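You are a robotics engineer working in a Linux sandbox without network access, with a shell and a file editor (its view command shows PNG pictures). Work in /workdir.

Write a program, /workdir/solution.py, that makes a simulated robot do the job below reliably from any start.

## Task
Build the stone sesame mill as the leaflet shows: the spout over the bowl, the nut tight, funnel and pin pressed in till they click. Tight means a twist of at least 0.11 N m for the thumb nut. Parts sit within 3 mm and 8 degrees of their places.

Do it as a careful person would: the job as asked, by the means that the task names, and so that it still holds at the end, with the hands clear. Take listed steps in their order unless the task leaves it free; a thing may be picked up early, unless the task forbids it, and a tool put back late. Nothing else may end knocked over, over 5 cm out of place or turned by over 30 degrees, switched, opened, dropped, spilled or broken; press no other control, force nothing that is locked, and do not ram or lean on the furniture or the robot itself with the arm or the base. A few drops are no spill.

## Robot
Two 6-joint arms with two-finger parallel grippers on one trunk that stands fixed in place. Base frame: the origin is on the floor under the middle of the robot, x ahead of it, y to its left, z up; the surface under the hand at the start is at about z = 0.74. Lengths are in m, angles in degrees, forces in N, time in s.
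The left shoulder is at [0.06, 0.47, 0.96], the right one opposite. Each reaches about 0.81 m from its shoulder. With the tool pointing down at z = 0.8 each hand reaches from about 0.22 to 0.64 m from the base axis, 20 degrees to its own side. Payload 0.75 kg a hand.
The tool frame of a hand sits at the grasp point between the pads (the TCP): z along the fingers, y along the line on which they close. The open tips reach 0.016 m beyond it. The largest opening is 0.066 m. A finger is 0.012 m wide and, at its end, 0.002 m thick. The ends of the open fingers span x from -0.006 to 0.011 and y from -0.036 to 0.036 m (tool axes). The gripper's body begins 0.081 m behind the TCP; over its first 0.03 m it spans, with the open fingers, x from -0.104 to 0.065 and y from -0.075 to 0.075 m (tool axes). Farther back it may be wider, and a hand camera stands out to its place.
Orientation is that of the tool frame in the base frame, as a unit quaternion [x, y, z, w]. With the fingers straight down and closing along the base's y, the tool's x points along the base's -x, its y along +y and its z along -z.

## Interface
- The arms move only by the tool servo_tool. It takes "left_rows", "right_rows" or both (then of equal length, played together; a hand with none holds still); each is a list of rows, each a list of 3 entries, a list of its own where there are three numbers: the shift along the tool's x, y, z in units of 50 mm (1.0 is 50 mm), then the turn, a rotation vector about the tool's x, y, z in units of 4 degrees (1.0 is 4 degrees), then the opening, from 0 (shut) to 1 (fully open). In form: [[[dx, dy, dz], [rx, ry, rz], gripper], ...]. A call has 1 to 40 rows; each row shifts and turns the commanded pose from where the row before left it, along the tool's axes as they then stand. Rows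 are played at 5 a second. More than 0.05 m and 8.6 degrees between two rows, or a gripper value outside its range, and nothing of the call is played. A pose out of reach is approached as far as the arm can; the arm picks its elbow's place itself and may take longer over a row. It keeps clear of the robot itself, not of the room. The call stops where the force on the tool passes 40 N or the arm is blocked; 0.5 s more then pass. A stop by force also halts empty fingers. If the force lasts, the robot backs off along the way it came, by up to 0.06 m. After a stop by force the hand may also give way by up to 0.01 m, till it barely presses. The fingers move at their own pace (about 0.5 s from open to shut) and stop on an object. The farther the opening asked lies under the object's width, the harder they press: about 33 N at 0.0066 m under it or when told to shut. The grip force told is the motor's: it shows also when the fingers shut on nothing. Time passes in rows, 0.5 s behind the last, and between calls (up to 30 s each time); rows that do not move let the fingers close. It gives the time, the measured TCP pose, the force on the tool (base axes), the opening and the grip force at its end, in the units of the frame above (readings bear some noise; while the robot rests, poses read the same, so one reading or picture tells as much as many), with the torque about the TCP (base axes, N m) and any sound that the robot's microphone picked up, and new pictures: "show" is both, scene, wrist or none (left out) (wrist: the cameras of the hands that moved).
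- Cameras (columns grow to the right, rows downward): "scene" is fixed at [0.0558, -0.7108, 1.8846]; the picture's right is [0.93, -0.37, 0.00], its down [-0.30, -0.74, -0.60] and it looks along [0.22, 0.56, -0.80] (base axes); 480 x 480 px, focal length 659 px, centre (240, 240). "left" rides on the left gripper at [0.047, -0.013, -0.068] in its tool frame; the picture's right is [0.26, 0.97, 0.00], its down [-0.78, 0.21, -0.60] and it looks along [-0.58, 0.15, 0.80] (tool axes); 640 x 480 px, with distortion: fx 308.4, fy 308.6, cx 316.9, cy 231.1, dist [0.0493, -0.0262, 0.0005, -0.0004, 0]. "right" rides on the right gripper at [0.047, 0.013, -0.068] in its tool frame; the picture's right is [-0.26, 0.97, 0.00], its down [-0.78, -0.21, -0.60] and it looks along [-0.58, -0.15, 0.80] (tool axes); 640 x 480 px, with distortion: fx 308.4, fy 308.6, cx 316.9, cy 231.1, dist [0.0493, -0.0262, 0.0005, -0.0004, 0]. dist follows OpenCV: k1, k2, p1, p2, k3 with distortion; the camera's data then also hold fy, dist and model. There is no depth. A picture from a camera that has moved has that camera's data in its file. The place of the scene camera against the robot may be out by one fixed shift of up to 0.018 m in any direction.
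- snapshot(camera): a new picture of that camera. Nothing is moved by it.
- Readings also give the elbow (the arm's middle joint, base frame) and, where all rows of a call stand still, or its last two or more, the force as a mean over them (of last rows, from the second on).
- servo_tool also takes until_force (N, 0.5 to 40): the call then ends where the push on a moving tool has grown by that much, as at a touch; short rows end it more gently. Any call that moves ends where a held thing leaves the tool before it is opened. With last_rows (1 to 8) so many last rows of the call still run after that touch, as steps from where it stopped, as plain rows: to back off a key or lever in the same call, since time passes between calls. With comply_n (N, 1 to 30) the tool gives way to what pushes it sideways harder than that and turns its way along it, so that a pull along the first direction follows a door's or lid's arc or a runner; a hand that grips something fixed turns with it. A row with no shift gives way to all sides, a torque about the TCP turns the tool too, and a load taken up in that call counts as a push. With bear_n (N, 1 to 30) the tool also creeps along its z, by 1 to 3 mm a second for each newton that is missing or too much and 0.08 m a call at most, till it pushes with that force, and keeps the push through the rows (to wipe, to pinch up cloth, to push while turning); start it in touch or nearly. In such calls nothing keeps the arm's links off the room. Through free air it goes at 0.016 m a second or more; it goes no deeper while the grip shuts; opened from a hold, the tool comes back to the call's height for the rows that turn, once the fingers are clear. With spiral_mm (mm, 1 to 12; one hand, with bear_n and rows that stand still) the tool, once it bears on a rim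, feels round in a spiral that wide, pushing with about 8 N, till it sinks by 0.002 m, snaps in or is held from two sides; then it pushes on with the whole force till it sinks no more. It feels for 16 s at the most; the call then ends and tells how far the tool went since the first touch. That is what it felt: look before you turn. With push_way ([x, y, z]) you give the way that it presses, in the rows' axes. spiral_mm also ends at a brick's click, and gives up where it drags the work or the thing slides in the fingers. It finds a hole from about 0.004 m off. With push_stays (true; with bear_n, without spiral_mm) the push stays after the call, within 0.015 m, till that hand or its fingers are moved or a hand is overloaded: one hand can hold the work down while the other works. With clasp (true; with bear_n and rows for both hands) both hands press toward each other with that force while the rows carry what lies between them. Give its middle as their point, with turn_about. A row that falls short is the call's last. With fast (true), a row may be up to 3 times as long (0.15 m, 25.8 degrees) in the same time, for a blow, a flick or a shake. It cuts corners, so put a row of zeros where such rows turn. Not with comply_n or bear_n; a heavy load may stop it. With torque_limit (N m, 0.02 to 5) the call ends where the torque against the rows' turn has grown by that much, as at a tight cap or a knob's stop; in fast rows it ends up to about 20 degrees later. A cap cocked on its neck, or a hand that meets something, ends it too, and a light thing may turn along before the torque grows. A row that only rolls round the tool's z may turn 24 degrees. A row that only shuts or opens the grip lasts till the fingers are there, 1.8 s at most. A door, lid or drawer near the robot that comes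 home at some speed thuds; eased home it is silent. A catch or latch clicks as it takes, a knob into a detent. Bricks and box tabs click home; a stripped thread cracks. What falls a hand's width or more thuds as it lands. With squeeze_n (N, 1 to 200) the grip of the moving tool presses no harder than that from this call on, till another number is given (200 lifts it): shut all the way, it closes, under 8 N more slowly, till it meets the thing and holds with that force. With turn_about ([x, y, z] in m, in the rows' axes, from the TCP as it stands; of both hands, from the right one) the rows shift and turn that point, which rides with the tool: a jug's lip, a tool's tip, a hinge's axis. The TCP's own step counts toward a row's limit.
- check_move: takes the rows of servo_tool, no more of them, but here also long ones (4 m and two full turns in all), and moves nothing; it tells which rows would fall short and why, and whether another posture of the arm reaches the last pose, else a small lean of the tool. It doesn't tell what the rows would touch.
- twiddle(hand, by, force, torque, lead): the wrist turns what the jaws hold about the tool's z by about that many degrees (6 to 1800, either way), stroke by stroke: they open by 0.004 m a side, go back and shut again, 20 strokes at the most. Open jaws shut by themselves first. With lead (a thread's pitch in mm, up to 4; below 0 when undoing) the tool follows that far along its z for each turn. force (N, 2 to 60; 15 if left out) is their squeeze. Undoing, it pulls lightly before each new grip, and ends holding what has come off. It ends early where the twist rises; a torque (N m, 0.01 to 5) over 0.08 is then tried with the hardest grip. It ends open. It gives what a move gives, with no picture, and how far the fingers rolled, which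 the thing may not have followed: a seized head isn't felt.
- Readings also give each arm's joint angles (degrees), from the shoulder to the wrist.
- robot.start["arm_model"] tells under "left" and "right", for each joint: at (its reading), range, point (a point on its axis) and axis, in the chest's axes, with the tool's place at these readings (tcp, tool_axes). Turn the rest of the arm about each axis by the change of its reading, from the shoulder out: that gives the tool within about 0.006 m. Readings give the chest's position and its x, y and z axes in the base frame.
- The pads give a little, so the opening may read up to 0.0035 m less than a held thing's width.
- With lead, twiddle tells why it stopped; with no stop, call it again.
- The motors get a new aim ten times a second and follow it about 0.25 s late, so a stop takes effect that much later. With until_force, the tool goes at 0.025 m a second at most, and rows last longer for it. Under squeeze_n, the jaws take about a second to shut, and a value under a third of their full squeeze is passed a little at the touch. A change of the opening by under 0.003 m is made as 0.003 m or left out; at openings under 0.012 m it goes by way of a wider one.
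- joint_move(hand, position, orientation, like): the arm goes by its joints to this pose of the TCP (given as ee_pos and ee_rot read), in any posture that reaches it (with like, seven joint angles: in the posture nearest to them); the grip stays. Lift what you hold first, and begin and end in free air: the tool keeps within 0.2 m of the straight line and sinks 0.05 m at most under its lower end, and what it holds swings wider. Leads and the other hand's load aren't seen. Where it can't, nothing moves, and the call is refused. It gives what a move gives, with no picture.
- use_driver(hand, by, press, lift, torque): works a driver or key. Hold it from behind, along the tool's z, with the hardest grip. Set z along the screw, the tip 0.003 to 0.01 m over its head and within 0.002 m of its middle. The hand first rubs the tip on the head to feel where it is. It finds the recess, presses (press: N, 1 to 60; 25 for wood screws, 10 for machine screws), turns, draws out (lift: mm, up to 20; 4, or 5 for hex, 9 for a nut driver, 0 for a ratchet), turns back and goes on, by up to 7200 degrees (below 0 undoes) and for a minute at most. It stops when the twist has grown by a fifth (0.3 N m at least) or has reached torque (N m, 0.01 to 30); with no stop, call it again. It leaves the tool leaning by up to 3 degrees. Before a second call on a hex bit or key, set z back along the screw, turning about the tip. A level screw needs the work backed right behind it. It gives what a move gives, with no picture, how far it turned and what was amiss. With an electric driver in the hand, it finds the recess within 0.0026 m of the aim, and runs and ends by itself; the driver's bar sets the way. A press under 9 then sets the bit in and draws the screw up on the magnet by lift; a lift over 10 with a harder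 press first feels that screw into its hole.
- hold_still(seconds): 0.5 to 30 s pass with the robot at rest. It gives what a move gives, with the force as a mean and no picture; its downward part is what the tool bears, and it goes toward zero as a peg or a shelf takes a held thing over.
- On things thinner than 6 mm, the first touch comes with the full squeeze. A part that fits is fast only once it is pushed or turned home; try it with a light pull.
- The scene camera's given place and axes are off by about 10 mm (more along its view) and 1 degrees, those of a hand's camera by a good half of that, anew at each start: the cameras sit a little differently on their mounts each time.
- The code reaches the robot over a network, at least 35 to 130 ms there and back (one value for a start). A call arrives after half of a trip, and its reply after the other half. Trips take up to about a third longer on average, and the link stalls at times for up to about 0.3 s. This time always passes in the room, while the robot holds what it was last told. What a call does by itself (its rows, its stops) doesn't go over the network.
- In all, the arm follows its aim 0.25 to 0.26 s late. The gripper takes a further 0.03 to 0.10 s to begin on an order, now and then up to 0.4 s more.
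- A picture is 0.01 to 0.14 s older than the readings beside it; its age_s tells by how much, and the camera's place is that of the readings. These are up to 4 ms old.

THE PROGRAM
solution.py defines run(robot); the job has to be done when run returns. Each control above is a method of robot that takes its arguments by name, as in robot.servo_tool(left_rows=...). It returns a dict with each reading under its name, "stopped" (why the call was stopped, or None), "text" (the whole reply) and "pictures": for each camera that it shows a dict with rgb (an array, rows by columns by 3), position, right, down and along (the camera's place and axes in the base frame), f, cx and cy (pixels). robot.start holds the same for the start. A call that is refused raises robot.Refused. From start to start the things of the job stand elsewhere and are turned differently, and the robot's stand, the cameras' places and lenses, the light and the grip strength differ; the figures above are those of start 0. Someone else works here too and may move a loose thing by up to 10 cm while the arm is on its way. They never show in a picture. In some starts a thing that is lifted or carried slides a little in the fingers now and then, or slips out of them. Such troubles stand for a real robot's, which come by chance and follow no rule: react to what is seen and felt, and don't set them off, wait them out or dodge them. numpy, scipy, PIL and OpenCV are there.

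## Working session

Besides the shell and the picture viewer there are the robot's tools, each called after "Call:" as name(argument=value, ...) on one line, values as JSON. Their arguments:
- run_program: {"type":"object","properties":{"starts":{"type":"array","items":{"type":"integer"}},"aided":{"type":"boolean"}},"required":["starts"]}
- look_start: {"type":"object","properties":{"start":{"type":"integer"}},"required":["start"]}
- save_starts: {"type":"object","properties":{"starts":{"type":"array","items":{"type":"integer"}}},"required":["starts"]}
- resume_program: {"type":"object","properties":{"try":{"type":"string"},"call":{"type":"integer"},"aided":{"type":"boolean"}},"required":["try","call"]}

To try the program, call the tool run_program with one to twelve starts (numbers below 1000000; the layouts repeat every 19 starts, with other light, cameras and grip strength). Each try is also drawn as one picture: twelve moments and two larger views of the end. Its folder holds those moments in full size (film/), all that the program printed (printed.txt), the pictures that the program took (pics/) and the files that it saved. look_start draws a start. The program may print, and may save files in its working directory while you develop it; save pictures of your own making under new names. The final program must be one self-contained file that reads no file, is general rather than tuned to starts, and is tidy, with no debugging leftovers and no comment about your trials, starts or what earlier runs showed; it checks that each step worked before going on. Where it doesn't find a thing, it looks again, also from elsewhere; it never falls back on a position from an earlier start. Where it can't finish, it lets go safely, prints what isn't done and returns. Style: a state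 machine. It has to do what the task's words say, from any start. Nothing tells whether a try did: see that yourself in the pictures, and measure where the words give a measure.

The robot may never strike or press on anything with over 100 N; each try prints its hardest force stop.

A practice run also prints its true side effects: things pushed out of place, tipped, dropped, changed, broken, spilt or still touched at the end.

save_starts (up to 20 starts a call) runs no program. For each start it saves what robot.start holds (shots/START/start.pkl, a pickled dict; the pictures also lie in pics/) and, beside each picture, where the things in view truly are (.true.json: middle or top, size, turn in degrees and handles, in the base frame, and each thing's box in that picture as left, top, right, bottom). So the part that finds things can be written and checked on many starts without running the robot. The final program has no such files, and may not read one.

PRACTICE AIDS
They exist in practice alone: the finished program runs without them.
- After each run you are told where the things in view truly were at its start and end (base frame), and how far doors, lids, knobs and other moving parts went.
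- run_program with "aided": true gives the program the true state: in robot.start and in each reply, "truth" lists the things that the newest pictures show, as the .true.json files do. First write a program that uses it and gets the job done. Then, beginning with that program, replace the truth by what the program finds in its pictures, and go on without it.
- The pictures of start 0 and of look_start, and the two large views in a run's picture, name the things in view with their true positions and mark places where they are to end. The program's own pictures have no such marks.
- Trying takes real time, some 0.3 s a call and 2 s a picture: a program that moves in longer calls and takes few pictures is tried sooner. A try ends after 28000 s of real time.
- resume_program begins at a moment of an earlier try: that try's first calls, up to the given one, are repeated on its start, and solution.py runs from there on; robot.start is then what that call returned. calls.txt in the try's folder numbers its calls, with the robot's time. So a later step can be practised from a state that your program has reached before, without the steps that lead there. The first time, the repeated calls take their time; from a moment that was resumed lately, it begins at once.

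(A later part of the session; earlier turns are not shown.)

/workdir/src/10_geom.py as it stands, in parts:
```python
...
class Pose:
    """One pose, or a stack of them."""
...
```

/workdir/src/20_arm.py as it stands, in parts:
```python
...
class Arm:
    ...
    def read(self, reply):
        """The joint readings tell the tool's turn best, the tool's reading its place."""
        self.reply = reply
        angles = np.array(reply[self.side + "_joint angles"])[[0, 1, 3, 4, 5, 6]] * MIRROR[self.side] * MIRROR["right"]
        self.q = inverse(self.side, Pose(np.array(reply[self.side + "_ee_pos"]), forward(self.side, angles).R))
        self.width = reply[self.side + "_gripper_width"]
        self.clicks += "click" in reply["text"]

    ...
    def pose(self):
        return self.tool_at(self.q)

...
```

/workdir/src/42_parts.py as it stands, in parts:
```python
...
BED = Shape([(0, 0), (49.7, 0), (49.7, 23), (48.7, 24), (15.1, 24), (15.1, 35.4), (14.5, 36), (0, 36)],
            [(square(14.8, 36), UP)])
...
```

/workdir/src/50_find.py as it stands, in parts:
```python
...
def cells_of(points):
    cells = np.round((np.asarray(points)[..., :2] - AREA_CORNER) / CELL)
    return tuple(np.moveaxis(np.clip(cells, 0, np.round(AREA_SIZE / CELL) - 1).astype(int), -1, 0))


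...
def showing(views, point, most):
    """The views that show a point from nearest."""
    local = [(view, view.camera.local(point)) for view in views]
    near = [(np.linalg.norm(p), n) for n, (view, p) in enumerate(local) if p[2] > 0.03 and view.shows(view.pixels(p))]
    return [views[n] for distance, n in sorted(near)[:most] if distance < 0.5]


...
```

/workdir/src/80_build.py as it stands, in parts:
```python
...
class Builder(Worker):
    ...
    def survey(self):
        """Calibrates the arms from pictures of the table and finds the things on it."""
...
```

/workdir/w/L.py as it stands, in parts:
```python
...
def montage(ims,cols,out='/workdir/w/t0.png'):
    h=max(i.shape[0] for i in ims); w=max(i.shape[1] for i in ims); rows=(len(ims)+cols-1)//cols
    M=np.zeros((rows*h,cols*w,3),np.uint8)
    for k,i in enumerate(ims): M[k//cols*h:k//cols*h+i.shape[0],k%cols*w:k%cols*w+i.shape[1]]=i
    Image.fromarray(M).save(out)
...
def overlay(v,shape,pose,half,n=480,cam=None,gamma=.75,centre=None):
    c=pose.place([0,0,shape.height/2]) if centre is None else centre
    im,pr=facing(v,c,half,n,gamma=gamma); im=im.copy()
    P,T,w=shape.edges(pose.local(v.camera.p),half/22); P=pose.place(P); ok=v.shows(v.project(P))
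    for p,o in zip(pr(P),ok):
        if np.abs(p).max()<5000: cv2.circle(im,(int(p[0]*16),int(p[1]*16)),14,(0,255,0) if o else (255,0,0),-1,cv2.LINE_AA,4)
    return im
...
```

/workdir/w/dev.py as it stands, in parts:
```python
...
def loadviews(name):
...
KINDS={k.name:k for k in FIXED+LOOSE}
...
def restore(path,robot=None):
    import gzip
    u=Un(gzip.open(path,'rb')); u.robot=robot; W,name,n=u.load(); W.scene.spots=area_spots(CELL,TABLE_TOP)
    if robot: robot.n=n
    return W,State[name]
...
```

```bash
cd /workdir; grep -v "find \|down 15\|down 7" runs/018_start3/log.txt | cut -c1-190 | sed 's/  */ /g' | awk '/LOCATE brass/{f=1} f' | head -150
```

```text
LOCATE brass collar n 192 t 296
 inspect brass collar sup 0.57 moved [0.6 0.5 0.9] tilt 0 hover -1.2 [ 0.483 -0.1767 0.7559]
PLAN brass collar n 197 t 305
 move 5.8 right True lean 28 [ 3. -1.7 22.4]
PICK brass collar n 197 t 306
 refit brass collar sup 0.62 n 68 moved [ 0.8 -0.2 -0.2] [-0. -0.5 -0. ]
 down 0 lag [ 0.5 -1.8 -0.7] dq [-0.01 0.13 0. -0.62 0.35 0.83] F [0.2, -1.2, 5.0] M [-0.22, 0.14, -0.18] w 37.1 n 203
 down 0 lag [0.3 0.1 1. ] dq [-0.01 0.01 -0.39 0.79 0.55 -0.78] F [-5.6, -4.2, 4.9] M [-0.21, 0.14, -0.17] w 37.1 n 207
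 refit brass collar sup 0.62 n 77 moved [ 0.5 -0.2 0.3] [-0.1 -0.2 -0. ]
 shut lag [1.8 1.3 1.2] dq [ 0. 0.06 -0.31 -0.26 -0.05 0.11] F [-2.9, -1.0, 3.8] M [-0.15, -0.02, 0.02] w 25.2 n 209
 lifted lag [ 0.1 -0.2 -2.2] dq [ 0.02 0.27 0.07 -0.5 -0.2 0.69] F [1.8, 1.0, -7.3] M [0.22, -0.15, 0.16] w 25.2 n 210
 in hand sup 0.69 [ 8.4 0. 21.6] moved [ 0.2 -0.2 0.5] [ 0.1 -0.2 -0. ] w 25.2
CARRY brass collar n 211 t 321
 over lag [-1.1 -1.3 -0.5] dq [ 0.11 -0.37 0.71 -0.38 -0.27 0.12] F [-10.2, -13.9, -2.5] M [0.05, -0.15, -0.04] w 25.2 n 212
 in hand sup 0.73 [ 8.5 -0.1 22.1] moved [ 0.1 -0. -0. ] [-0.1 0.1 0.1] w 25.2
 refit base sup 0.58 n 59 moved [-0.8 0.3 -0.3] [-0. 0. -0.1]
LOWER brass collar n 214 t 326
 down 0 lag [0.8 0. 2.7] dq [ 0.06 -0.06 -0.38 -0.46 0.3 0.24] F [2.1, 2.5, 4.2] M [-0.2, 0.26, 0.04] w 25.2 n 217
 down 0 lag [-0.1 0.1 3.6] dq [-0.01 -0.27 -0.13 0.1 0.17 -0.38] F [1.0, 0.5, 4.2] M [-0.18, 0.22, 0.04] w 25.2 n 221
 down 0 lag [ 0.6 -0.7 0.9] dq [-0.06 -0.03 -0.16 -0.08 0.26 -0.11] F [0.7, 0.1, 3.5] M [-0.18, 0.28, -0.01] w 25.2 n 225
 in hand sup 0.68 [ 8.7 -0.2 22.1] moved [-0.2 -0. 0.3] [-0.1 -0.2 0.1] w 25.2
 refit base sup 0.11 n 15 moved [-0. 0.7 0.2] [-0. -0. -0.]
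 in h 20.3 lag [-0.4 -0.6 0.3] dq [ 0.04 -0.35 0.64 -0.13 -0.54 0.13] F [2.4, 1.8, 3.8] M [-0.27, 0.23, 0.04] w 25.2 n 227
 h -0.0 stuck 0 lag [0.3 0.9 1.7] dq [ 0.09 -0.09 -0.05 -0.27 -0.21 0.15] F [0.8, 1.4, 4.0] M [-0.27, 0.11, 0.04] w 25.2 n 228
RELEASE brass collar n 228 t 343
 eased lag [ 0.1 0.9 -0.2] dq [ 0.02 -0.03 0.21 0.13 -0.53 -0.05] F [-6.7, -8.5, -1.5] M [0.21, -0.27, -0.04] w 25.2 n 229
 open lag [-0.2 0.4 -0.5] dq [ 0.03 0.04 0.06 0.02 -0.15 -0.02] F [-6.5, -9.7, -0.9] M [0.26, -0.11, -0.06] w 37.1 n 230
VERIFY brass collar n 231 t 347
 refit brass collar sup 0.46 n 102 moved [-0.4 -0.2 -0.4] [-0.5 0.2 -0. ]
 refit base sup 0.49 n 34 moved [-0.4 -0.1 -0.1] [-0. -0.1 0. ]
 TRUTH base [0.42, 0.008, 0.826] -89.0 0 | brass collar [ 0. 1. 152.] yaw 168 tilt 0
CHOOSE brass collar n 236 t 352
LOCATE thumb nut n 236 t 352
 inspect thumb nut sup 0.42 moved [ 0.6 0.3 -1.9] tilt 2 hover -2.5 [ 0.2698 -0.0418 0.7481]
PLAN thumb nut n 240 t 358
 move 6.0 left True lean 10 [-1. 0.2 21.4]
PICK thumb nut n 240 t 359
 refit thumb nut sup 0.71 n 59 moved [-0.8 -2.6 -0.9] [ 0.4 -0.1 0. ]
 down 0 lag [ 0.1 0.5 -1. ] dq [ 0.03 0.04 0.14 -0.03 -0.18 -0.23] F [-1.9, 4.3, 5.6] M [0.3, 0.23, -0.03] w 40.7 n 247
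 refit thumb nut sup 0.61 n 75 moved [-0.8 -2.7 0.2] [ 0.2 -0. 0. ]
 shut lag [ 0.7 -0.1 -0.9] dq [ 0.12 0.12 -0.01 -0.26 -0.19 0.17] F [-3.6, 8.0, 3.8] M [-0.22, -0.18, -0.01] w 29.2 n 249
 lifted lag [ 0.5 0.3 -4.5] dq [ 0.01 0.65 -0.35 0.17 0.07 0.03] F [0.8, -0.9, -8.6] M [-0.32, -0.07, 0.05] w 29.2 n 250
 in hand sup 0.91 [ 4. 0. 19.2] moved [ 0.1 0.3 -0.2] [-0.1 1. 0. ] w 29.2
CARRY thumb nut n 251 t 373
 over lag [ 0.5 -0. 4.8] dq [ 0.01 -0.18 -0.57 0.1 0.48 0.16] F [-12.3, 13.7, -3.9] M [-0.3, -0.1, 0.05] w 29.2 n 252
 in hand sup 0.94 [ 4.1 0.3 19. ] moved [0.1 0. 0.1] [-0. 0.3 0. ] w 29.2
 refit base sup 0.43 n 65 moved [2.1 0.7 0.5] [ 0. -0. -0.3]
LOWER thumb nut n 254 t 377
 down 0 lag [-0.4 -0.1 0.6] dq [-0.1 -0.32 0.46 0.15 -0.44 -0.06] F [2.3, -3.3, 3.6] M [0.3, 0.11, -0.05] w 29.2 n 257
 in hand sup 0.90 [ 4.1 0.3 19.1] moved [-0.1 -0. 0. ] [ 0.1 -0.2 -0. ] w 29.2
 refit base sup 0.28 n 21 moved [ 0.5 -0.7 0.3] [-0. 0.1 -0.3]
 expected off [-0.4 -0.2 18.6]
 refit thumb nut sup 0.25 n 84 moved [0.3 3.1 0.9] [-0.3 0.1 -0. ]
 refit base sup 0.42 n 33 moved [ 1.4 -0.1 -1.6] [-0.2 -0.2 -0.2]
 in h 11.7 lag [ 0.3 -0.7 3.7] dq [ 0.03 -0.2 -0.31 -0.18 0.19 0.09] F [1.6, -2.4, 5.5] M [0.18, 0.26, -0.05] w 29.2 n 264
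TIGHTEN thumb nut n 264 t 395
 push 2 h 11.0 lag [ 0.2 -1. 0.3] dq [ 0. 0.03 -0.07 -0.19 -0.17 0.11] F [-3.7, 3.8, 2.2] M [-0.26, -0.14, 0.02] w 29.2 n 265
 push 4 h 7.7 lag [ 0. -0.6 -2.3] dq [-0.05 0.26 -0.04 0.01 -0.14 0.14] F [5.3, -5.9, 4.6] M [0.12, 0.24, -0.02] w 28.8 n 266
 expected off [-0. -0.6 7.7]
 refit thumb nut sup 0.29 n 81 moved [0.2 1.3 1.2] [-0.6 0.2 0. ]
 refit base sup 0.50 n 20 moved [ 0.7 -0.1 -0.2] [0. 0.1 0. ]
 TRUTH base [0.42, 0.008, 0.826] -89.0 0 | thumb nut [ 0. 1. 175.] yaw 112 tilt 0
 first turn 60 h 7.0 lag [-0.6 -0.4 -0.8] dq [-0.09 -0.15 0.43 0.07 -0.38 -0.3 ] F [-13.3, 13.3, -0.9] M [-0.27, -0.18, 0.08] w 28.8 n 273
 TRUTH base [0.42, 0.008, 0.826] -89.0 0 | thumb nut [ 0. 1. 174.] yaw 52 tilt 0
 TRUTH base [0.42, 0.008, 0.826] -89.0 0 | thumb nut [ 0. 1. 174.] yaw 52 tilt 0
 refit thumb nut sup 0.53 n 126 moved [ 0.3 -0.4 1.4] [-0.2 0.9 -0. ]
 stroke left 13
 down 0 lag [ 0.3 0.8 -1.9] dq [ 0.03 0.06 0.27 0.13 -0.18 0.02] F [1.4, -3.9, 4.4] M [0.21, 0.23, 0.11] w 42.8 n 286
 refit thumb nut sup 0.49 n 76 moved [0.7 0. 1.4] [ 0.1 0.3 -0. ]
 stroke 0 h 8.33 {'name': 'thumb nut', 'centre': [0.42, 0.043, 0.914], 'size': [0.03, 0.03, 0.016], 'yaw': -37.0, 'tilt': 0, 'foot_top_z': [0.906, 0.922]}
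 shut 7.0 lag [ 0.4 0.5 -2.3] dq [ 0.03 0.15 0.2 0.12 -0.2 0.15] F [-7.0, 11.7, -0.9] M [-0.33, -0.19, -0.18] w 28.8 n 288
 turned lag [-0.2 0.9 -4. ] dq [-0.29 0.08 0.41 1.02 -0.42 -0.22] F [-10.2, 7.7, -0.5] M [-0.2, -0.39, 0.12] w 28.8 n 289
 back lag [-1. -0.4 0. ] dq [-0.07 0.08 -0.19 -0.14 0.27 0.13] F [-8.9, 14.4, -2.6] M [-0.29, -0.01, -0.09] w 42.8 n 291
 refit thumb nut sup 0.60 n 73 moved [ 1.1 0.4 -1. ] [-0. 0.3 -0. ]
 stroke 1 h 7.37 {'name': 'thumb nut', 'centre': [0.42, 0.043, 0.914], 'size': [0.03, 0.03, 0.016], 'yaw': -153.0, 'tilt': 0, 'foot_top_z': [0.906, 0.922]}
 shut 8.2 lag [-1. -0. -0.2] dq [-0.09 0.17 -0.3 -0.04 0.5 -0.38] F [-4.5, 8.2, 2.3] M [-0.3, 0.02, -0.09] w 28.8 n 293
 turned lag [ 0.4 0.9 -0.2] dq [-0.11 -0.14 0.17 0.64 -0.15 -0.33] F [-7.9, 6.6, 2.1] M [-0.16, -0.09, 0.13] w 28.8 n 294
 back lag [-0. 0.3 0.6] dq [ 0.04 -0.2 0.23 -0.06 -0.17 -0. ] F [-8.3, 15.4, -1.5] M [-0.3, 0.02, -0.1] w 42.8 n 296
 refit thumb nut sup 0.59 n 74 moved [ 0.8 0.6 -0.2] [-0.1 0.2 -0. ]
 stroke 2 h 7.13 {'name': 'thumb nut', 'centre': [0.42, 0.043, 0.914], 'size': [0.03, 0.03, 0.016], 'yaw': 86.0, 'tilt': 0, 'foot_top_z': [0.906, 0.922]}
 shut 7.0 lag [1.6 0.7 0.3] dq [ 0.1 0.02 -0.05 0.24 -0.04 -0.26] F [-3.6, 6.5, 0.4] M [-0.15, -0.25, -0.07] w 28.8 n 298
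 turned lag [-0.7 -0.5 -0.9] dq [-0.33 -0.02 0.08 0.75 -0.2 0.03] F [-9.0, 7.3, -0.6] M [-0.2, -0.34, 0.12] w 28.8 n 299
 back lag [-0.6 0.6 -0.7] dq [-0.02 -0.22 0.53 0.05 -0.33 -0.46] F [-9.0, 14.7, -2.3] M [-0.31, -0.05, -0.08] w 42.8 n 301
 refit thumb nut sup 0.57 n 74 moved [1. 0.4 0. ] [-0. 0.2 -0. ]
 stroke 3 h 7.13 {'name': 'thumb nut', 'centre': [0.42, 0.043, 0.913], 'size': [0.03, 0.03, 0.016], 'yaw': -34.0, 'tilt': 0, 'foot_top_z': [0.905, 0.921]}
 shut 7.3 lag [ 0.3 0.6 -0.1] dq [ 0. 0.05 -0.05 0.14 0.17 -0.43] F [-8.4, 14.4, 0.2] M [-0.37, -0.1, -0.13] w 28.8 n 303
 turned lag [-0.2 0. -0.7] dq [-0.27 0.19 -0.38 0.85 0.34 0.2 ] F [-11.2, 8.6, -0.4] M [-0.13, -0.34, 0.07] w 28.8 n 304
 back lag [-0. -0.7 -0.2] dq [-0.05 0.09 -0.11 0.04 -0.03 0.02] F [-8.4, 14.5, -2.1] M [-0.26, -0.07, -0.07] w 42.8 n 306
 refit thumb nut sup 0.69 n 74 moved [ 1.3 0.6 -1.2] [-0.1 0.2 -0. ]
 stroke 4 h 5.89 {'name': 'thumb nut', 'centre': [0.42, 0.043, 0.913], 'size': [0.03, 0.03, 0.016], 'yaw': -155.0, 'tilt': 0, 'foot_top_z': [0.905, 0.921]}
 shut 7.3 lag [0.4 0.2 0.6] dq [-0.12 0.18 -0.35 0.45 0.45 -0.06] F [2.9, -6.4, 6.8] M [0.25, 0.31, 0.17] w 28.8 n 308
 turned lag [-0.3 0.1 1. ] dq [-0.22 -0.15 -0.04 0.66 0.06 0.08] F [-10.9, 10.0, 1.4] M [-0.1, -0.27, 0.07] w 28.8 n 309
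 back lag [-0.2 0.7 0.5] dq [ 0.08 -0.05 -0.05 -0.19 0.23 0.21] F [-8.5, 14.4, -2.4] M [-0.34, -0.03, -0.08] w 42.8 n 311
 refit thumb nut sup 0.65 n 74 moved [ 1.1 0.5 -0.2] [-0.1 0.2 -0. ]
 stroke 5 h 5.73 {'name': 'thumb nut', 'centre': [0.42, 0.043, 0.912], 'size': [0.03, 0.03, 0.016], 'yaw': 86.0, 'tilt': 0, 'foot_top_z': [0.904, 0.92]}
 shut 7.6 lag [0.2 0.2 0.5] dq [-0.09 0.23 -0.44 0.31 0.56 -0.21] F [1.2, -3.0, 5.0] M [0.22, 0.34, 0.13] w 28.8 n 313
 turned lag [-0.2 0.5 -0.3] dq [-0.23 -0.24 0.34 0.76 -0.34 0.07] F [-11.2, 9.0, 0.5] M [-0.16, -0.31, 0.1] w 28.8 n 314
 back lag [-0.4 -0.3 -0.4] dq [-0.13 0.17 -0.19 0.21 0.26 -0.09] F [-8.0, 14.3, -1.1] M [-0.34, 0.01, -0.06] w 42.8 n 316
 refit thumb nut sup 0.69 n 72 moved [ 1.2 0.7 -0.6] [-0.1 0.2 -0. ]
 stroke 6 h 5.12 {'name': 'thumb nut', 'centre': [0.42, 0.043, 0.912], 'size': [0.03, 0.03, 0.016], 'yaw': -34.0, 'tilt': 0, 'foot_top_z': [0.904, 0.92]}
 shut 7.5 lag [-0.1 0.2 -0.4] dq [-0.14 0.19 -0.19 0.42 0.34 -0.21] F [-2.0, 1.8, 4.1] M [0.14, 0.27, 0.12] w 28.8 n 318
 turned lag [ 0.1 0.5 -0.5] dq [-0.13 -0.21 0.39 0.48 -0.43 0.41] F [-11.4, 8.9, 0.1] M [-0.18, -0.28, 0.11] w 28.8 n 319
 back lag [0.2 0.6 0.8] dq [ 0.09 -0.31 0.4 -0.1 -0.34 0.01] F [-8.7, 14.8, -2.4] M [-0.31, -0.04, -0.08] w 42.8 n 321
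 refit thumb nut sup 0.46 n 73 moved [0.6 0.2 0.3] [-0. 0.2 -0. ]
 stroke 7 h 5.42 {'name': 'thumb nut', 'centre': [0.42, 0.043, 0.912], 'size': [0.03, 0.03, 0.016], 'yaw': -154.0, 'tilt': 0, 'foot_top_z': [0.904, 0.92]}
 shut 7.3 lag [1.5 0.5 0.7] dq [ 0.12 -0.03 -0.04 0.12 -0.08 0.18] F [-4.6, 8.2, 1.5] M [-0.01, -0.16, -0.03] w 28.8 n 323
 turned lag [-0.5 -0.9 -0.4] dq [-0.33 -0.04 0.05 0.67 -0.25 -0.06] F [-10.1, 7.7, 0.5] M [-0.08, -0.23, 0.08] w 28.8 n 324
 back lag [-0. -0.2 0.3] dq [ 0.05 -0.01 -0.07 -0.19 0.02 0.11] F [-8.8, 14.4, -2.1] M [-0.33, -0.02, -0.09] w 42.8 n 326
 refit thumb nut sup 0.47 n 74 moved [ 0.8 0.3 -0.6] [-0.1 0.2 -0. ]
 stroke 8 h 4.80 {'name': 'thumb nut', 'centre': [0.42, 0.043, 0.911], 'size': [0.03, 0.03, 0.016], 'yaw': 86.0, 'tilt': 0, 'foot_top_z': [0.903, 0.919]}
 shut 8.3 lag [0.3 0.1 0.5] dq [-0.04 0.09 -0.22 0.2 0.26 0.04] F [-5.8, 8.9, 1.1] M [-0.13, 0.14, -0.04] w 28.8 n 328
 turned lag [-0.1 0.3 0.3] dq [-0.28 -0.3 0.31 0.89 -0.38 -0.24] F [-11.2, 9.9, 2.3] M [-0.09, -0.23, 0.11] w 28.8 n 329
 back lag [-0.7 -0.6 -0.7] dq [-0.13 0.06 0.04 0.12 -0.04 0.04] F [-9.3, 13.8, -1.9] M [-0.26, -0.05, -0.12] w 42.8 n 331
 refit thumb nut sup 0.74 n 72 moved [ 1.5 0.5 -0.8] [-0.1 0.3 -0. ]
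 stroke 9 h 3.98 {'name': 'thumb nut', 'centre': [0.42, 0.043, 0.911], 'size': [0.03, 0.03, 0.016], 'yaw': -34.0, 'tilt': 0, 'foot_top_z': [0.903, 0.919]}
 shut 7.6 lag [-0.2 0.1 -0.4] dq [-0.15 0.18 -0.19 0.4 0.34 -0.24] F [-6.1, 7.8, 0.7] M [-0.07, -0.11, -0.05] w 28.8 n 333
 turned lag [ 0. 0.3 -0.5] dq [-0.2 -0.01 -0.02 0.69 -0.02 -0.01] F [-7.1, 5.8, 1.5] M [-0.17, -0.11, 0.07] w 28.8 n 334
 back lag [-0.2 -0.1 0.6] dq [-0.06 0.05 -0.19 0.07 0.25 0.13] F [-8.1, 14.1, -2.0] M [-0.27, 0.03, -0.13] w 42.8 n 336
 refit thumb nut sup 0.60 n 73 moved [ 1.2 0.4 -0.2] [-0.1 0.2 -0. ]
 stroke 10 h 3.75 {'name': 'thumb nut', 'centre': [0.42, 0.043, 0.91], 'size': [0.03, 0.03, 0.016], 'yaw': -154.0, 'tilt': 0, 'foot_top_z': [0.902, 0.918]}
 shut 7.7 lag [-0. 0.3 0.6] dq [-0.06 0. -0.09 0.2 0.22 -0.26] F [-4.2, 7.1, 1.4] M [-0.04, 0.17, 0.0] w 28.8 n 338
 turned lag [-0.2 0.5 -0.6] dq [-0.14 -0.02 0.05 0.5 0. 0.04] F [-10.5, 7.8, 1.2] M [-0.11, -0.29, 0.12] w 28.8 n 339
 back lag [0.2 0.5 0.3] dq [ 0.04 -0.31 0.52 0.09 -0.48 -0.03] F [-8.5, 13.7, -2.5] M [-0.36, -0.03, -0.09] w 42.8 n 341
 refit thumb nut sup 0.64 n 73 moved [ 1.1 0.6 -0.6] [-0.1 0.1 -0. ]
 stroke 11 h 3.15 {'name': 'thumb nut', 'centre': [0.42, 0.043, 0.91], 'size': [0.03, 0.03, 0.016], 'yaw': 86.0, 'tilt': 0, 'foot_top_z': [0.902, 0.918]}
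 shut 6.0 lag [ 2.1 0.8 -0.5] dq [ 0.18 0.1 -0.03 0.18 -0.16 -0.38] F [-6.1, 9.9, 0.3] M [-0.37, -0.06, -0.12] w 28.8 n 343
 turned lag [-0.6 -1. -0.5] dq [-0.33 0.03 -0.05 0.62 -0.14 -0.3 ] F [-10.8, 8.3, 0.6] M [-0.12, -0.3, 0.09] w 28.8 n 344
 back lag [-0.1 -0.4 -0.1] dq [ 0.05 0.01 -0.04 -0.24 -0.06 -0.13] F [-9.0, 14.1, -1.0] M [-0.31, 0.01, -0.1] w 42.8 n 346
 TRUTH base [0.42, 0.008, 0.826] -89.0 0 | runner stone [ 0. 1. 125.] yaw -177 tilt 0 | thumb nut [ 0. 1. 170.] yaw 55 tilt 0
CHOOSE thumb nut n 348 t 650
LOCATE funnel n 348 t 650
 inspect funnel sup 0.48 moved [ 0.2 -0.6 -0.8] tilt 71 hover -0.7 [ 0.2679 -0.0964 0.7539]
PLAN funnel n 353 t 659
 move 5.1 left True lean 100 [-9.4 0. 39.4]
PICK funnel n 353 t 660
 refit funnel sup 0.40 n 119 moved [-0.7 0.1 1.2] [ 0.1 0. -0.3]
 down 0 lag [ 0.8 -2. 3. ] dq [ 0.1 -0.19 -0.13 -0.26 -0.32 0.11] F [-0.9, 3.1, 4.7] M [0.27, 0.11, 0.18] w 42.8 n 360
 down 0 lag [-0.7 -0.1 -0.9] dq [ 0.04 0.16 -0.28 -0.75 0.26 0.73] F [-3.4, 13.9, 4.1] M [0.3, 0.06, 0.15] w 42.8 n 364
 refit funnel sup 0.37 n 163 moved [-1.4 0.5 1.2] [ 0. 0. -0.2]
 shut lag [-0.3 -1.7 -0.5] dq [ 0.03 0.25 -0.41 -0.5 -0.09 0.57] F [-4.5, 15.5, 3.0] M [-0.25, -0.1, -0.13] w 33.1 n 366
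 lifted lag [ 0.7 1.9 -6. ] dq [ 0.04 0.46 0.34 0.61 -0.43 -0.56] F [0.9, -5.4, -7.7] M [-0.02, -0.08, -0.07] w 33.1 n 367
 in hand sup 0.42 [40.3 -0.1 1.6] moved [ 1.2 0.7 -1.2] [0.3 0.9 1.1] w 33.1
CARRY funnel n 368 t 677
 over lag [1. 0.7 5.6] dq [ 0.14 -0.45 -0.28 0.1 0.26 0.8 ] F [0.8, -1.1, 3.6] M [0.15, -0.05, -0.06] w 33.1 n 370
 in hand sup 0.51 [41.4 0.6 0.4] moved [ 0.4 -0.4 -0.3] [-0.1 0.3 -0.5] w 33.1
 refit base sup 0.42 n 57 moved [1.6 0.6 0.5] [ 0. -0. -0.3]
LOWER funnel n 372 t 692
 down 0 lag [-0.2 0.3 -0.9] dq [ 0.01 0.03 0.17 -0.08 -0.03 0.31] F [-7.0, 3.5, 5.3] M [0.25, -0.02, -0.04] w 33.1 n 375
 in hand sup 0.43 [41.8 0.2 0.1] moved [ 0.2 -0.2 -0.6] [-0.1 0.5 -0.3] w 33.1
 refit runner stone sup 0.65 n 59 moved [ 0.1 -0.1 -0.2] [0.1 0. 0. ]
```

```bash
cd /workdir && tail -22 runs/018_start9/log.txt | cut -c1-330 | sed 's/  */ /g'; grep -h "call " runs/018_start{3,8}/log.txt | cut -c1-400
```

```text
 h 36.3 stuck 0 lag [-0.3 -1.1 1.3] dq [-0.04 -0.03 -0.15 -0.24 0.14 0.06] F [2.2, -0.7, 2.5] M [0.24, 0.21, -0.17] w 39.0 n 122
 h 16.7 stuck 0 lag [-0. -1.4 2.3] dq [-0.19 -0.13 -0.27 0.42 0.13 -0.59] F [1.1, -1.8, 3.4] M [0.21, 0.21, -0.2] w 39.0 n 123
 h -1.0 stuck 0 lag [-0.3 -1.3 4. ] dq [-0.06 -0.29 -0.3 0.07 0.52 -0.1 ] F [-0.2, -0.8, 5.7] M [0.23, 0.27, -0.23] w 39.0 n 124
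RELEASE catch pan n 124 t 198
 eased lag [-0.4 -1. 0.2] dq [-0.18 0.01 -0.1 0.32 -0.06 -0.38] F [14.6, -15.2, -5.3] M [-0.14, 0.26, 0.02] w 39.0 n 125
 open lag [ 0.4 3.9 -2.3] dq [ 0.18 -0.08 0.45 0.64 -0.12 -0.19] F [8.0, -6.8, -4.7] M [-0.2, -0.17, 0.2] w 51.0 n 126
VERIFY catch pan n 127 t 201
 refit catch pan sup 0.48 n 434 moved [-0.4 0.2 -0.5] [-0.1 0.2 0.6]
 refit base sup 0.41 n 109 moved [-0.5 0.1 0.3] [-0. 0.2 -0.1]
 TRUTH base [0.453, 0.017, 0.826] -83.0 0 | catch pan [13. -0. 74.] yaw -1 tilt 0
CHOOSE catch pan n 132 t 206
LOCATE furrowed stone n 132 t 206
 inspect furrowed stone sup 0.33 moved [ 0.2 -0.2 -0.6] tilt 10 hover -2.7 [0.5354 0.4305 0.7621]
 seek furrowed stone [([0.535, 0.431, 0.762], 0.33, 0.37, 0.215)]
 inspect furrowed stone sup 0.34 moved [ 0. -0. -0.7] tilt 10 hover -3.0 [0.5352 0.4305 0.7618]
 seek furrowed stone [([0.536, 0.464, 0.755], 0.099, 0.11, 0.034), ([0.556, 0.455, 0.761], 0.094, 0.11, 0.034), ([0.504, 0.434, 0.758], 0.085, 0.12, 0.034)]
 seek furrowed stone [([0.535, 0.431, 0.762], 0.288, 0.39, 0.21)]
 inspect furrowed stone sup 0.34 moved [-0. -0.2 -0.3] tilt 10 hover -2.7 [0.5352 0.4305 0.7621]
 seek furrowed stone [([0.511, 0.442, 0.759], 0.136, 0.12, 0.044), ([0.747, -0.221, 0.759], 0.115, 0.19, 0.063), ([0.66, -0.218, 0.769], 0.107, 0.16, 0.054)]
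 call 194 servo_tool stopped: stopped in row 18 (right hand): the force on the tool passed its limit at 40 N (the readings are from after the stop); the commanded pose is now the measured one ['stopped in row 18 (right hand): the force on the tool passed its limit at 40 N (the readings are from after the stop); the commanded p
TROUBLE the right arm was stopped: stopped in row 18 (right hand): the force on the tool passed its limit at 40 N (the readings are from after the stop); the commanded pose is now the measured one
RECOVER furrowed stone n 194 t 295
   call 407 servo_tool stopped: None ['left hand out of reach, approached as far as the arm can: row 4 (row 4: the arm would meet the other arm; short by 0.01 m and 3.0 degrees)']
```

```bash
cd /workdir && for s in 3 8; do grep -v "find \|down 15\|down 7" runs/018_start$s/log.txt | cut -c1-170 | sed 's/  */ /g' | awk '/LOWER funnel/{f=1} f'; done; grep -v "find \|down 15\|down 7" runs/018_start8/log.txt | cut -c1-170 | sed 's/  */ /g' | awk '/LOWER thumb/{f=1} f' | head -22; tail -8 runs/018_start9/calls.txt | cut -c1-200
```

```text
LOWER funnel n 372 t 692
 down 0 lag [-0.2 0.3 -0.9] dq [ 0.01 0.03 0.17 -0.08 -0.03 0.31] F [-7.0, 3.5, 5.3] M [0.25, -0.02, -0.04] w 33.1 n 375
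 in hand sup 0.43 [41.8 0.2 0.1] moved [ 0.2 -0.2 -0.6] [-0.1 0.5 -0.3] w 33.1
 refit runner stone sup 0.65 n 59 moved [ 0.1 -0.1 -0.2] [0.1 0. 0. ]
 expected off [-0.3 0.9 14.7]
 refit funnel sup 0.37 n 143 moved [ 0.2 -2.9 1.4] [-1.6 0.5 0. ]
 refit runner stone sup 0.42 n 244 moved [-0.2 0.2 -0.4] [0. 0. 0.1]
 in h 10.3 lag [1.5 0.1 4.3] dq [ 0.1 -0.32 -0.29 0.04 0.15 -0.62] F [-7.0, 4.1, 8.3] M [0.28, 0.01, 0.12] w 33.1 n 382
TROUBLE the funnel doesn't go on
RECOVER funnel n 382 t 717
LOWER funnel n 400 t 720
 down 0 lag [-0.1 -0.7 -0.8] dq [ 0.01 0.06 0.07 -0.1 0.13 0.01] F [1.7, 3.7, 3.9] M [-0.13, 0.15, -0.28] w 32.0 n 403
 in hand sup 0.30 [35.1 0.1 33.1] moved [-0. -0.7 0. ] [ 0.2 0.1 -0.3] w 32.0
 refit runner stone sup 0.68 n 37 moved [ 0.1 0.1 -0.5] [-0. -0. 0.]
 call 407 servo_tool stopped: None ['left hand out of reach, approached as far as the arm can: row 4 (row 4: the arm would meet the other arm; short by 0.01 m and 3.0 d
TROUBLE the left arm was stopped: out of reach
RECOVER funnel n 407 t 733
LOWER thumb nut n 272 t 416
 down 0 lag [-0.2 -1.5 -2. ] dq [-0.15 -0.01 0.28 0.27 -0.01 0.19] F [7.8, 9.6, 3.1] M [-0.2, 0.27, -0.12] w 28.8 n 275
 down 0 lag [0.6 0.4 4.2] dq [ 0. -0.27 -0.21 -0.06 0.06 0.07] F [0.4, 0.4, 4.5] M [-0.16, 0.31, -0.13] w 28.8 n 279
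 down 0 lag [-0.2 -0.5 0.3] dq [-0. -0.16 0.24 -0.05 -0.1 0.05] F [2.0, 2.3, 4.4] M [-0.2, 0.3, -0.11] w 28.8 n 283
 in hand sup 0.64 [10. -0.7 21.3] moved [-0.4 -0. 0.5] [ 0.2 -0.3 -0.1] w 28.8
 refit base sup 0.18 n 13 moved [0.7 0.8 0.2] [-0. 0. 0.]
 expected off [ 0.3 -0.4 18.1]
 refit thumb nut sup 0.23 n 97 moved [-1.2 -0.4 -1.1] [ 0.4 1.2 -0. ]
 refit base sup 0.41 n 24 moved [-0.3 0.6 0.1] [ 0. -0.1 0. ]
 in h 8.1 lag [ 1.4 -0.2 0. ] dq [-0.06 -0.17 0.47 -0.35 -0.76 0.03] F [-4.6, -5.1, -0.1] M [-0.21, 0.0, -0.07] w 28.8 n 290
TIGHTEN thumb nut n 290 t 443
 push 2 h 8.0 lag [ 1.5 -0.1 0.9] dq [-0.08 -0.03 -0.02 -0.17 -0.25 0.17] F [-3.7, -7.6, 2.8] M [0.07, -0.27, 0.09] w 28.8 n 291
 push 4 h 7.9 lag [ 1.5 -0.2 1. ] dq [-0.33 -0.06 -0.12 0.73 -0.23 -0.66] F [-4.9, -9.3, 3.9] M [0.02, -0.42, 0.14] w 28.8 n 292
 expected off [ 1.4 -0. 7.9]
 refit thumb nut sup 0.34 n 92 moved [-1.1 0.6 1.4] [0.7 1.1 0. ]
 refit base sup 0.56 n 9 moved [-0.4 0. 0.4] [ 0.2 -0.2 0.4]
 TRUTH base [0.462, -0.03, 0.826] 167.0 0 | thumb nut [ 0. 0. 175.] yaw 37 tilt 0
 first turn 25 h 7.8 lag [ 1.3 -1.1 -0.1] dq [-0.38 -0.23 0.31 0.68 -0.4 0.14] F [-9.1, -15.1, 1.8] M [0.31, -0.19, 0.17] w 28.8 n 299
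 TRUTH base [0.462, -0.03, 0.826] 167.0 0 | thumb nut [ 0. 0. 175.] yaw 12 tilt 0
 TRUTH base [0.462, -0.03, 0.826] 167.0 0 | thumb nut [ 0. 0. 175.] yaw 12 tilt 0
 refit thumb nut sup 0.50 n 131 moved [0.2 0.2 0.7] [-0.3 1. -0. ]
 stroke right 13
187 360.7 s servo_tool
188 360.7 s snapshot
189 364.5 s servo_tool
190 364.6 s snapshot
191 370.0 s servo_tool
192 374.2 s servo_tool
193 374.2 s snapshot
194 378.3 s servo_tool
```

View /workdir/runs/018_start9/film.png

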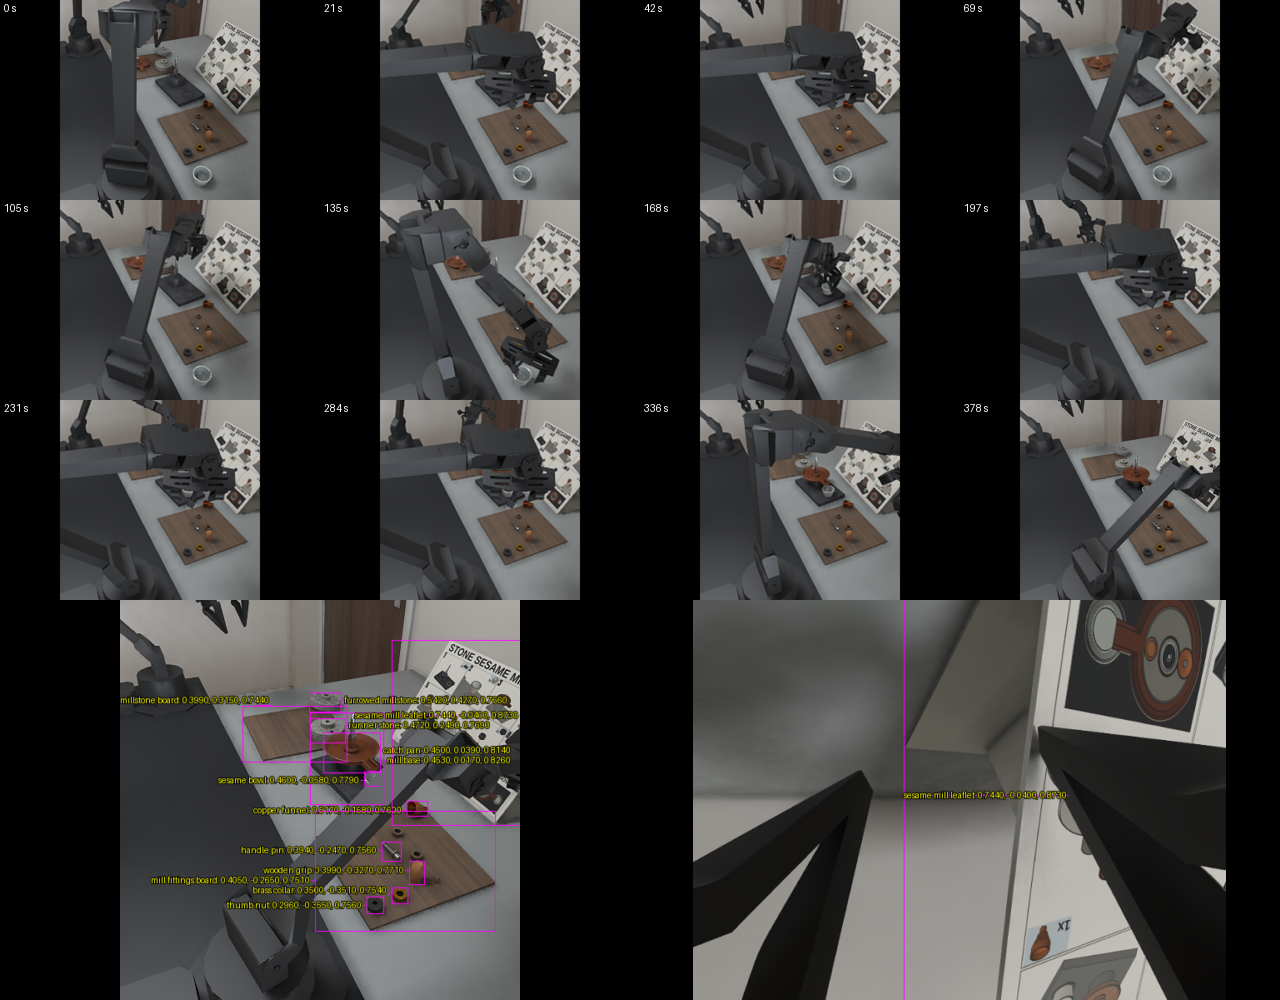

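```bash
cd /workdir && export OMP_NUM_THREADS=1 && cat > w/t.py <<'EOF'
exec(open('w/L.py').read())
W,state=restore(glob.glob('runs/018_start9/ck/*RECOVER*')[0]); sc=W.scene
a=W.arms[1]; print(a.pose.p,a.pose.axis,a.q)
print('clutter y range at x=.72',sc.spots[cells_of([.72,0])[0],:,1][sc.clutter[cells_of([.72,0])[0]]>.82][[0,-1]])
arms,V,D=loadviews('runs/018_start9/survey.pkl'); m=D['points']; m=m[(m[:,2]>.8)&(m[:,0]>.6)&(m[:,0]<1)&(m[:,2]<1.05)]; print(len(m),np.percentile(m[:,1],[0,2,10,50,90,98,100]))
print(D['truth']['sesame mill leaflet'],D['truth']['furrowed millstone'])
arms,V,D=loadviews('runs/018_start9/v.pkl'); ims=[]
for n,p,ix in D['keep']:
    if n=='furrowed stone':
        for i in ix: ims.append(overlay(V[i],BED,Pose(*p),.065,440))
        break
arms,V,D=loadviews('runs/018_start9/survey.pkl')
for v in showing(V,np.array([.7,-.15,.85]),4): ims.append(cv2.resize(v.rgb,(440,330)))
montage(ims,3)
EOF
python w/t.py
```

```text
[ 0.7107 -0.2757  0.8363] [ 0.4624  0.382  -0.8001] [ 12.0602  67.3204  38.4795  22.6855  42.8071 -36.5951]
clutter y range at x=.72 [-0.22   0.232]
45 [-0.6352 -0.6297 -0.1794  0.0196  0.1146  0.1562  0.1576]
{'name': 'sesame mill leaflet', 'centre': [0.716, -0.045, 0.873], 'size': [0.42, 0.193, 0.265], 'yaw': -94.0, 'tilt': 0, 'foot_top_z': [0.74, 1.005]} {'name': 'furrowed millstone', 'centre': [0.542, 0.427, 0.766], 'size': [0.099, 0.099, 0.036], 'yaw': 142.0, 'tilt': 9, 'foot_top_z': [0.737, 0.795]}
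```

View /workdir/w/t0.png

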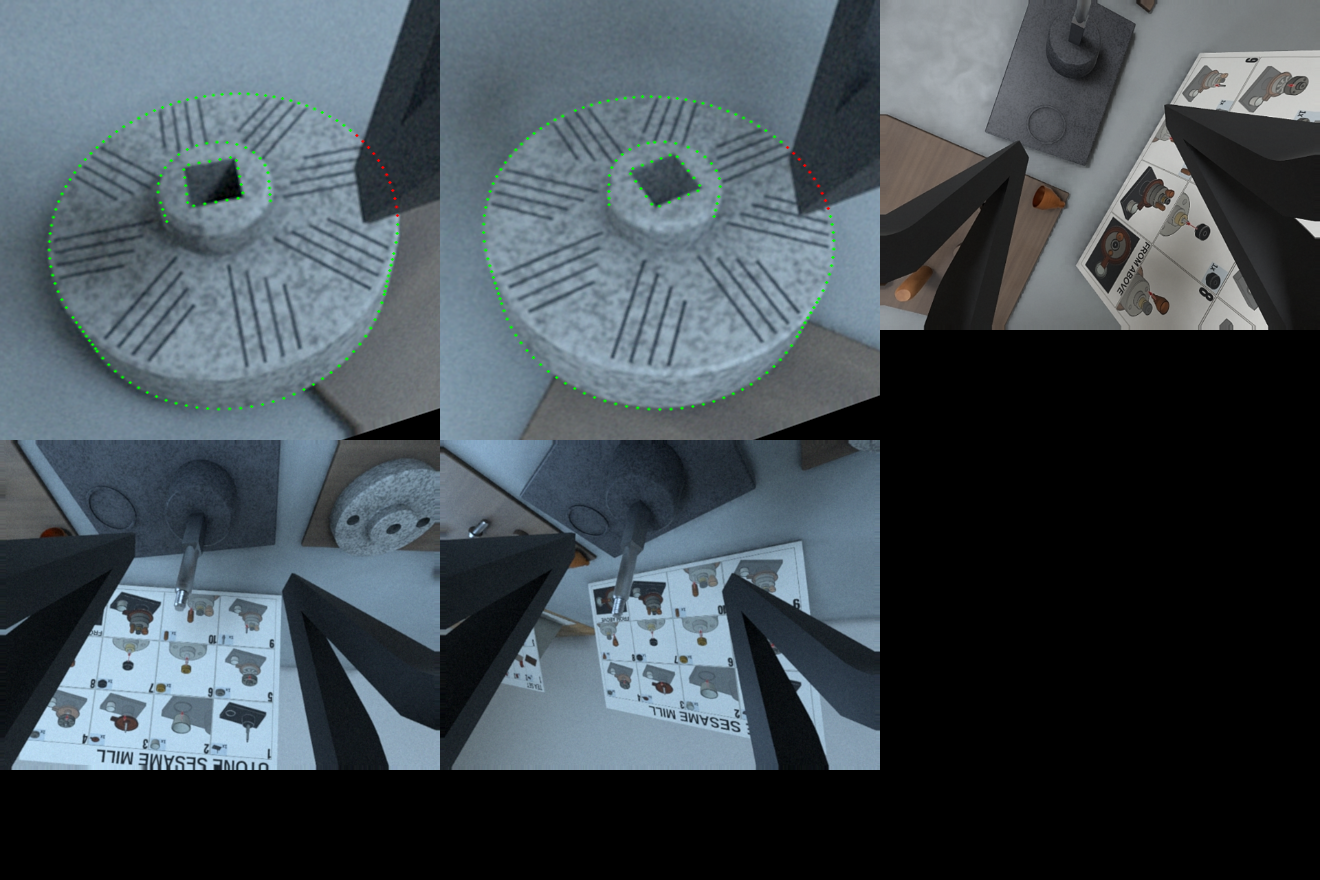

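```bash
cd /workdir && export OMP_NUM_THREADS=1 && cat > w/kv.py <<'EOF'
exec(open('w/L.py').read())
# usage: kv.py run kindname half [first last]
arms,V,D=loadviews('runs/%s/v.pkl'%sys.argv[1]); ims=[]; k=next(k for k in KINDS.values() if sys.argv[2] in k.name)
for n,p,ix in D['keep']:
    if n==k.name:
        for i in ix: ims.append(overlay(V[i],k.shape,Pose(*p),float(sys.argv[3]),380,gamma=.6))
print(len(ims))
if len(sys.argv)>4: ims=ims[int(sys.argv[4]):int(sys.argv[5])]
montage(ims[:12],4)
EOF
python w/kv.py 018_start3 funnel .035
```

```text
9
```

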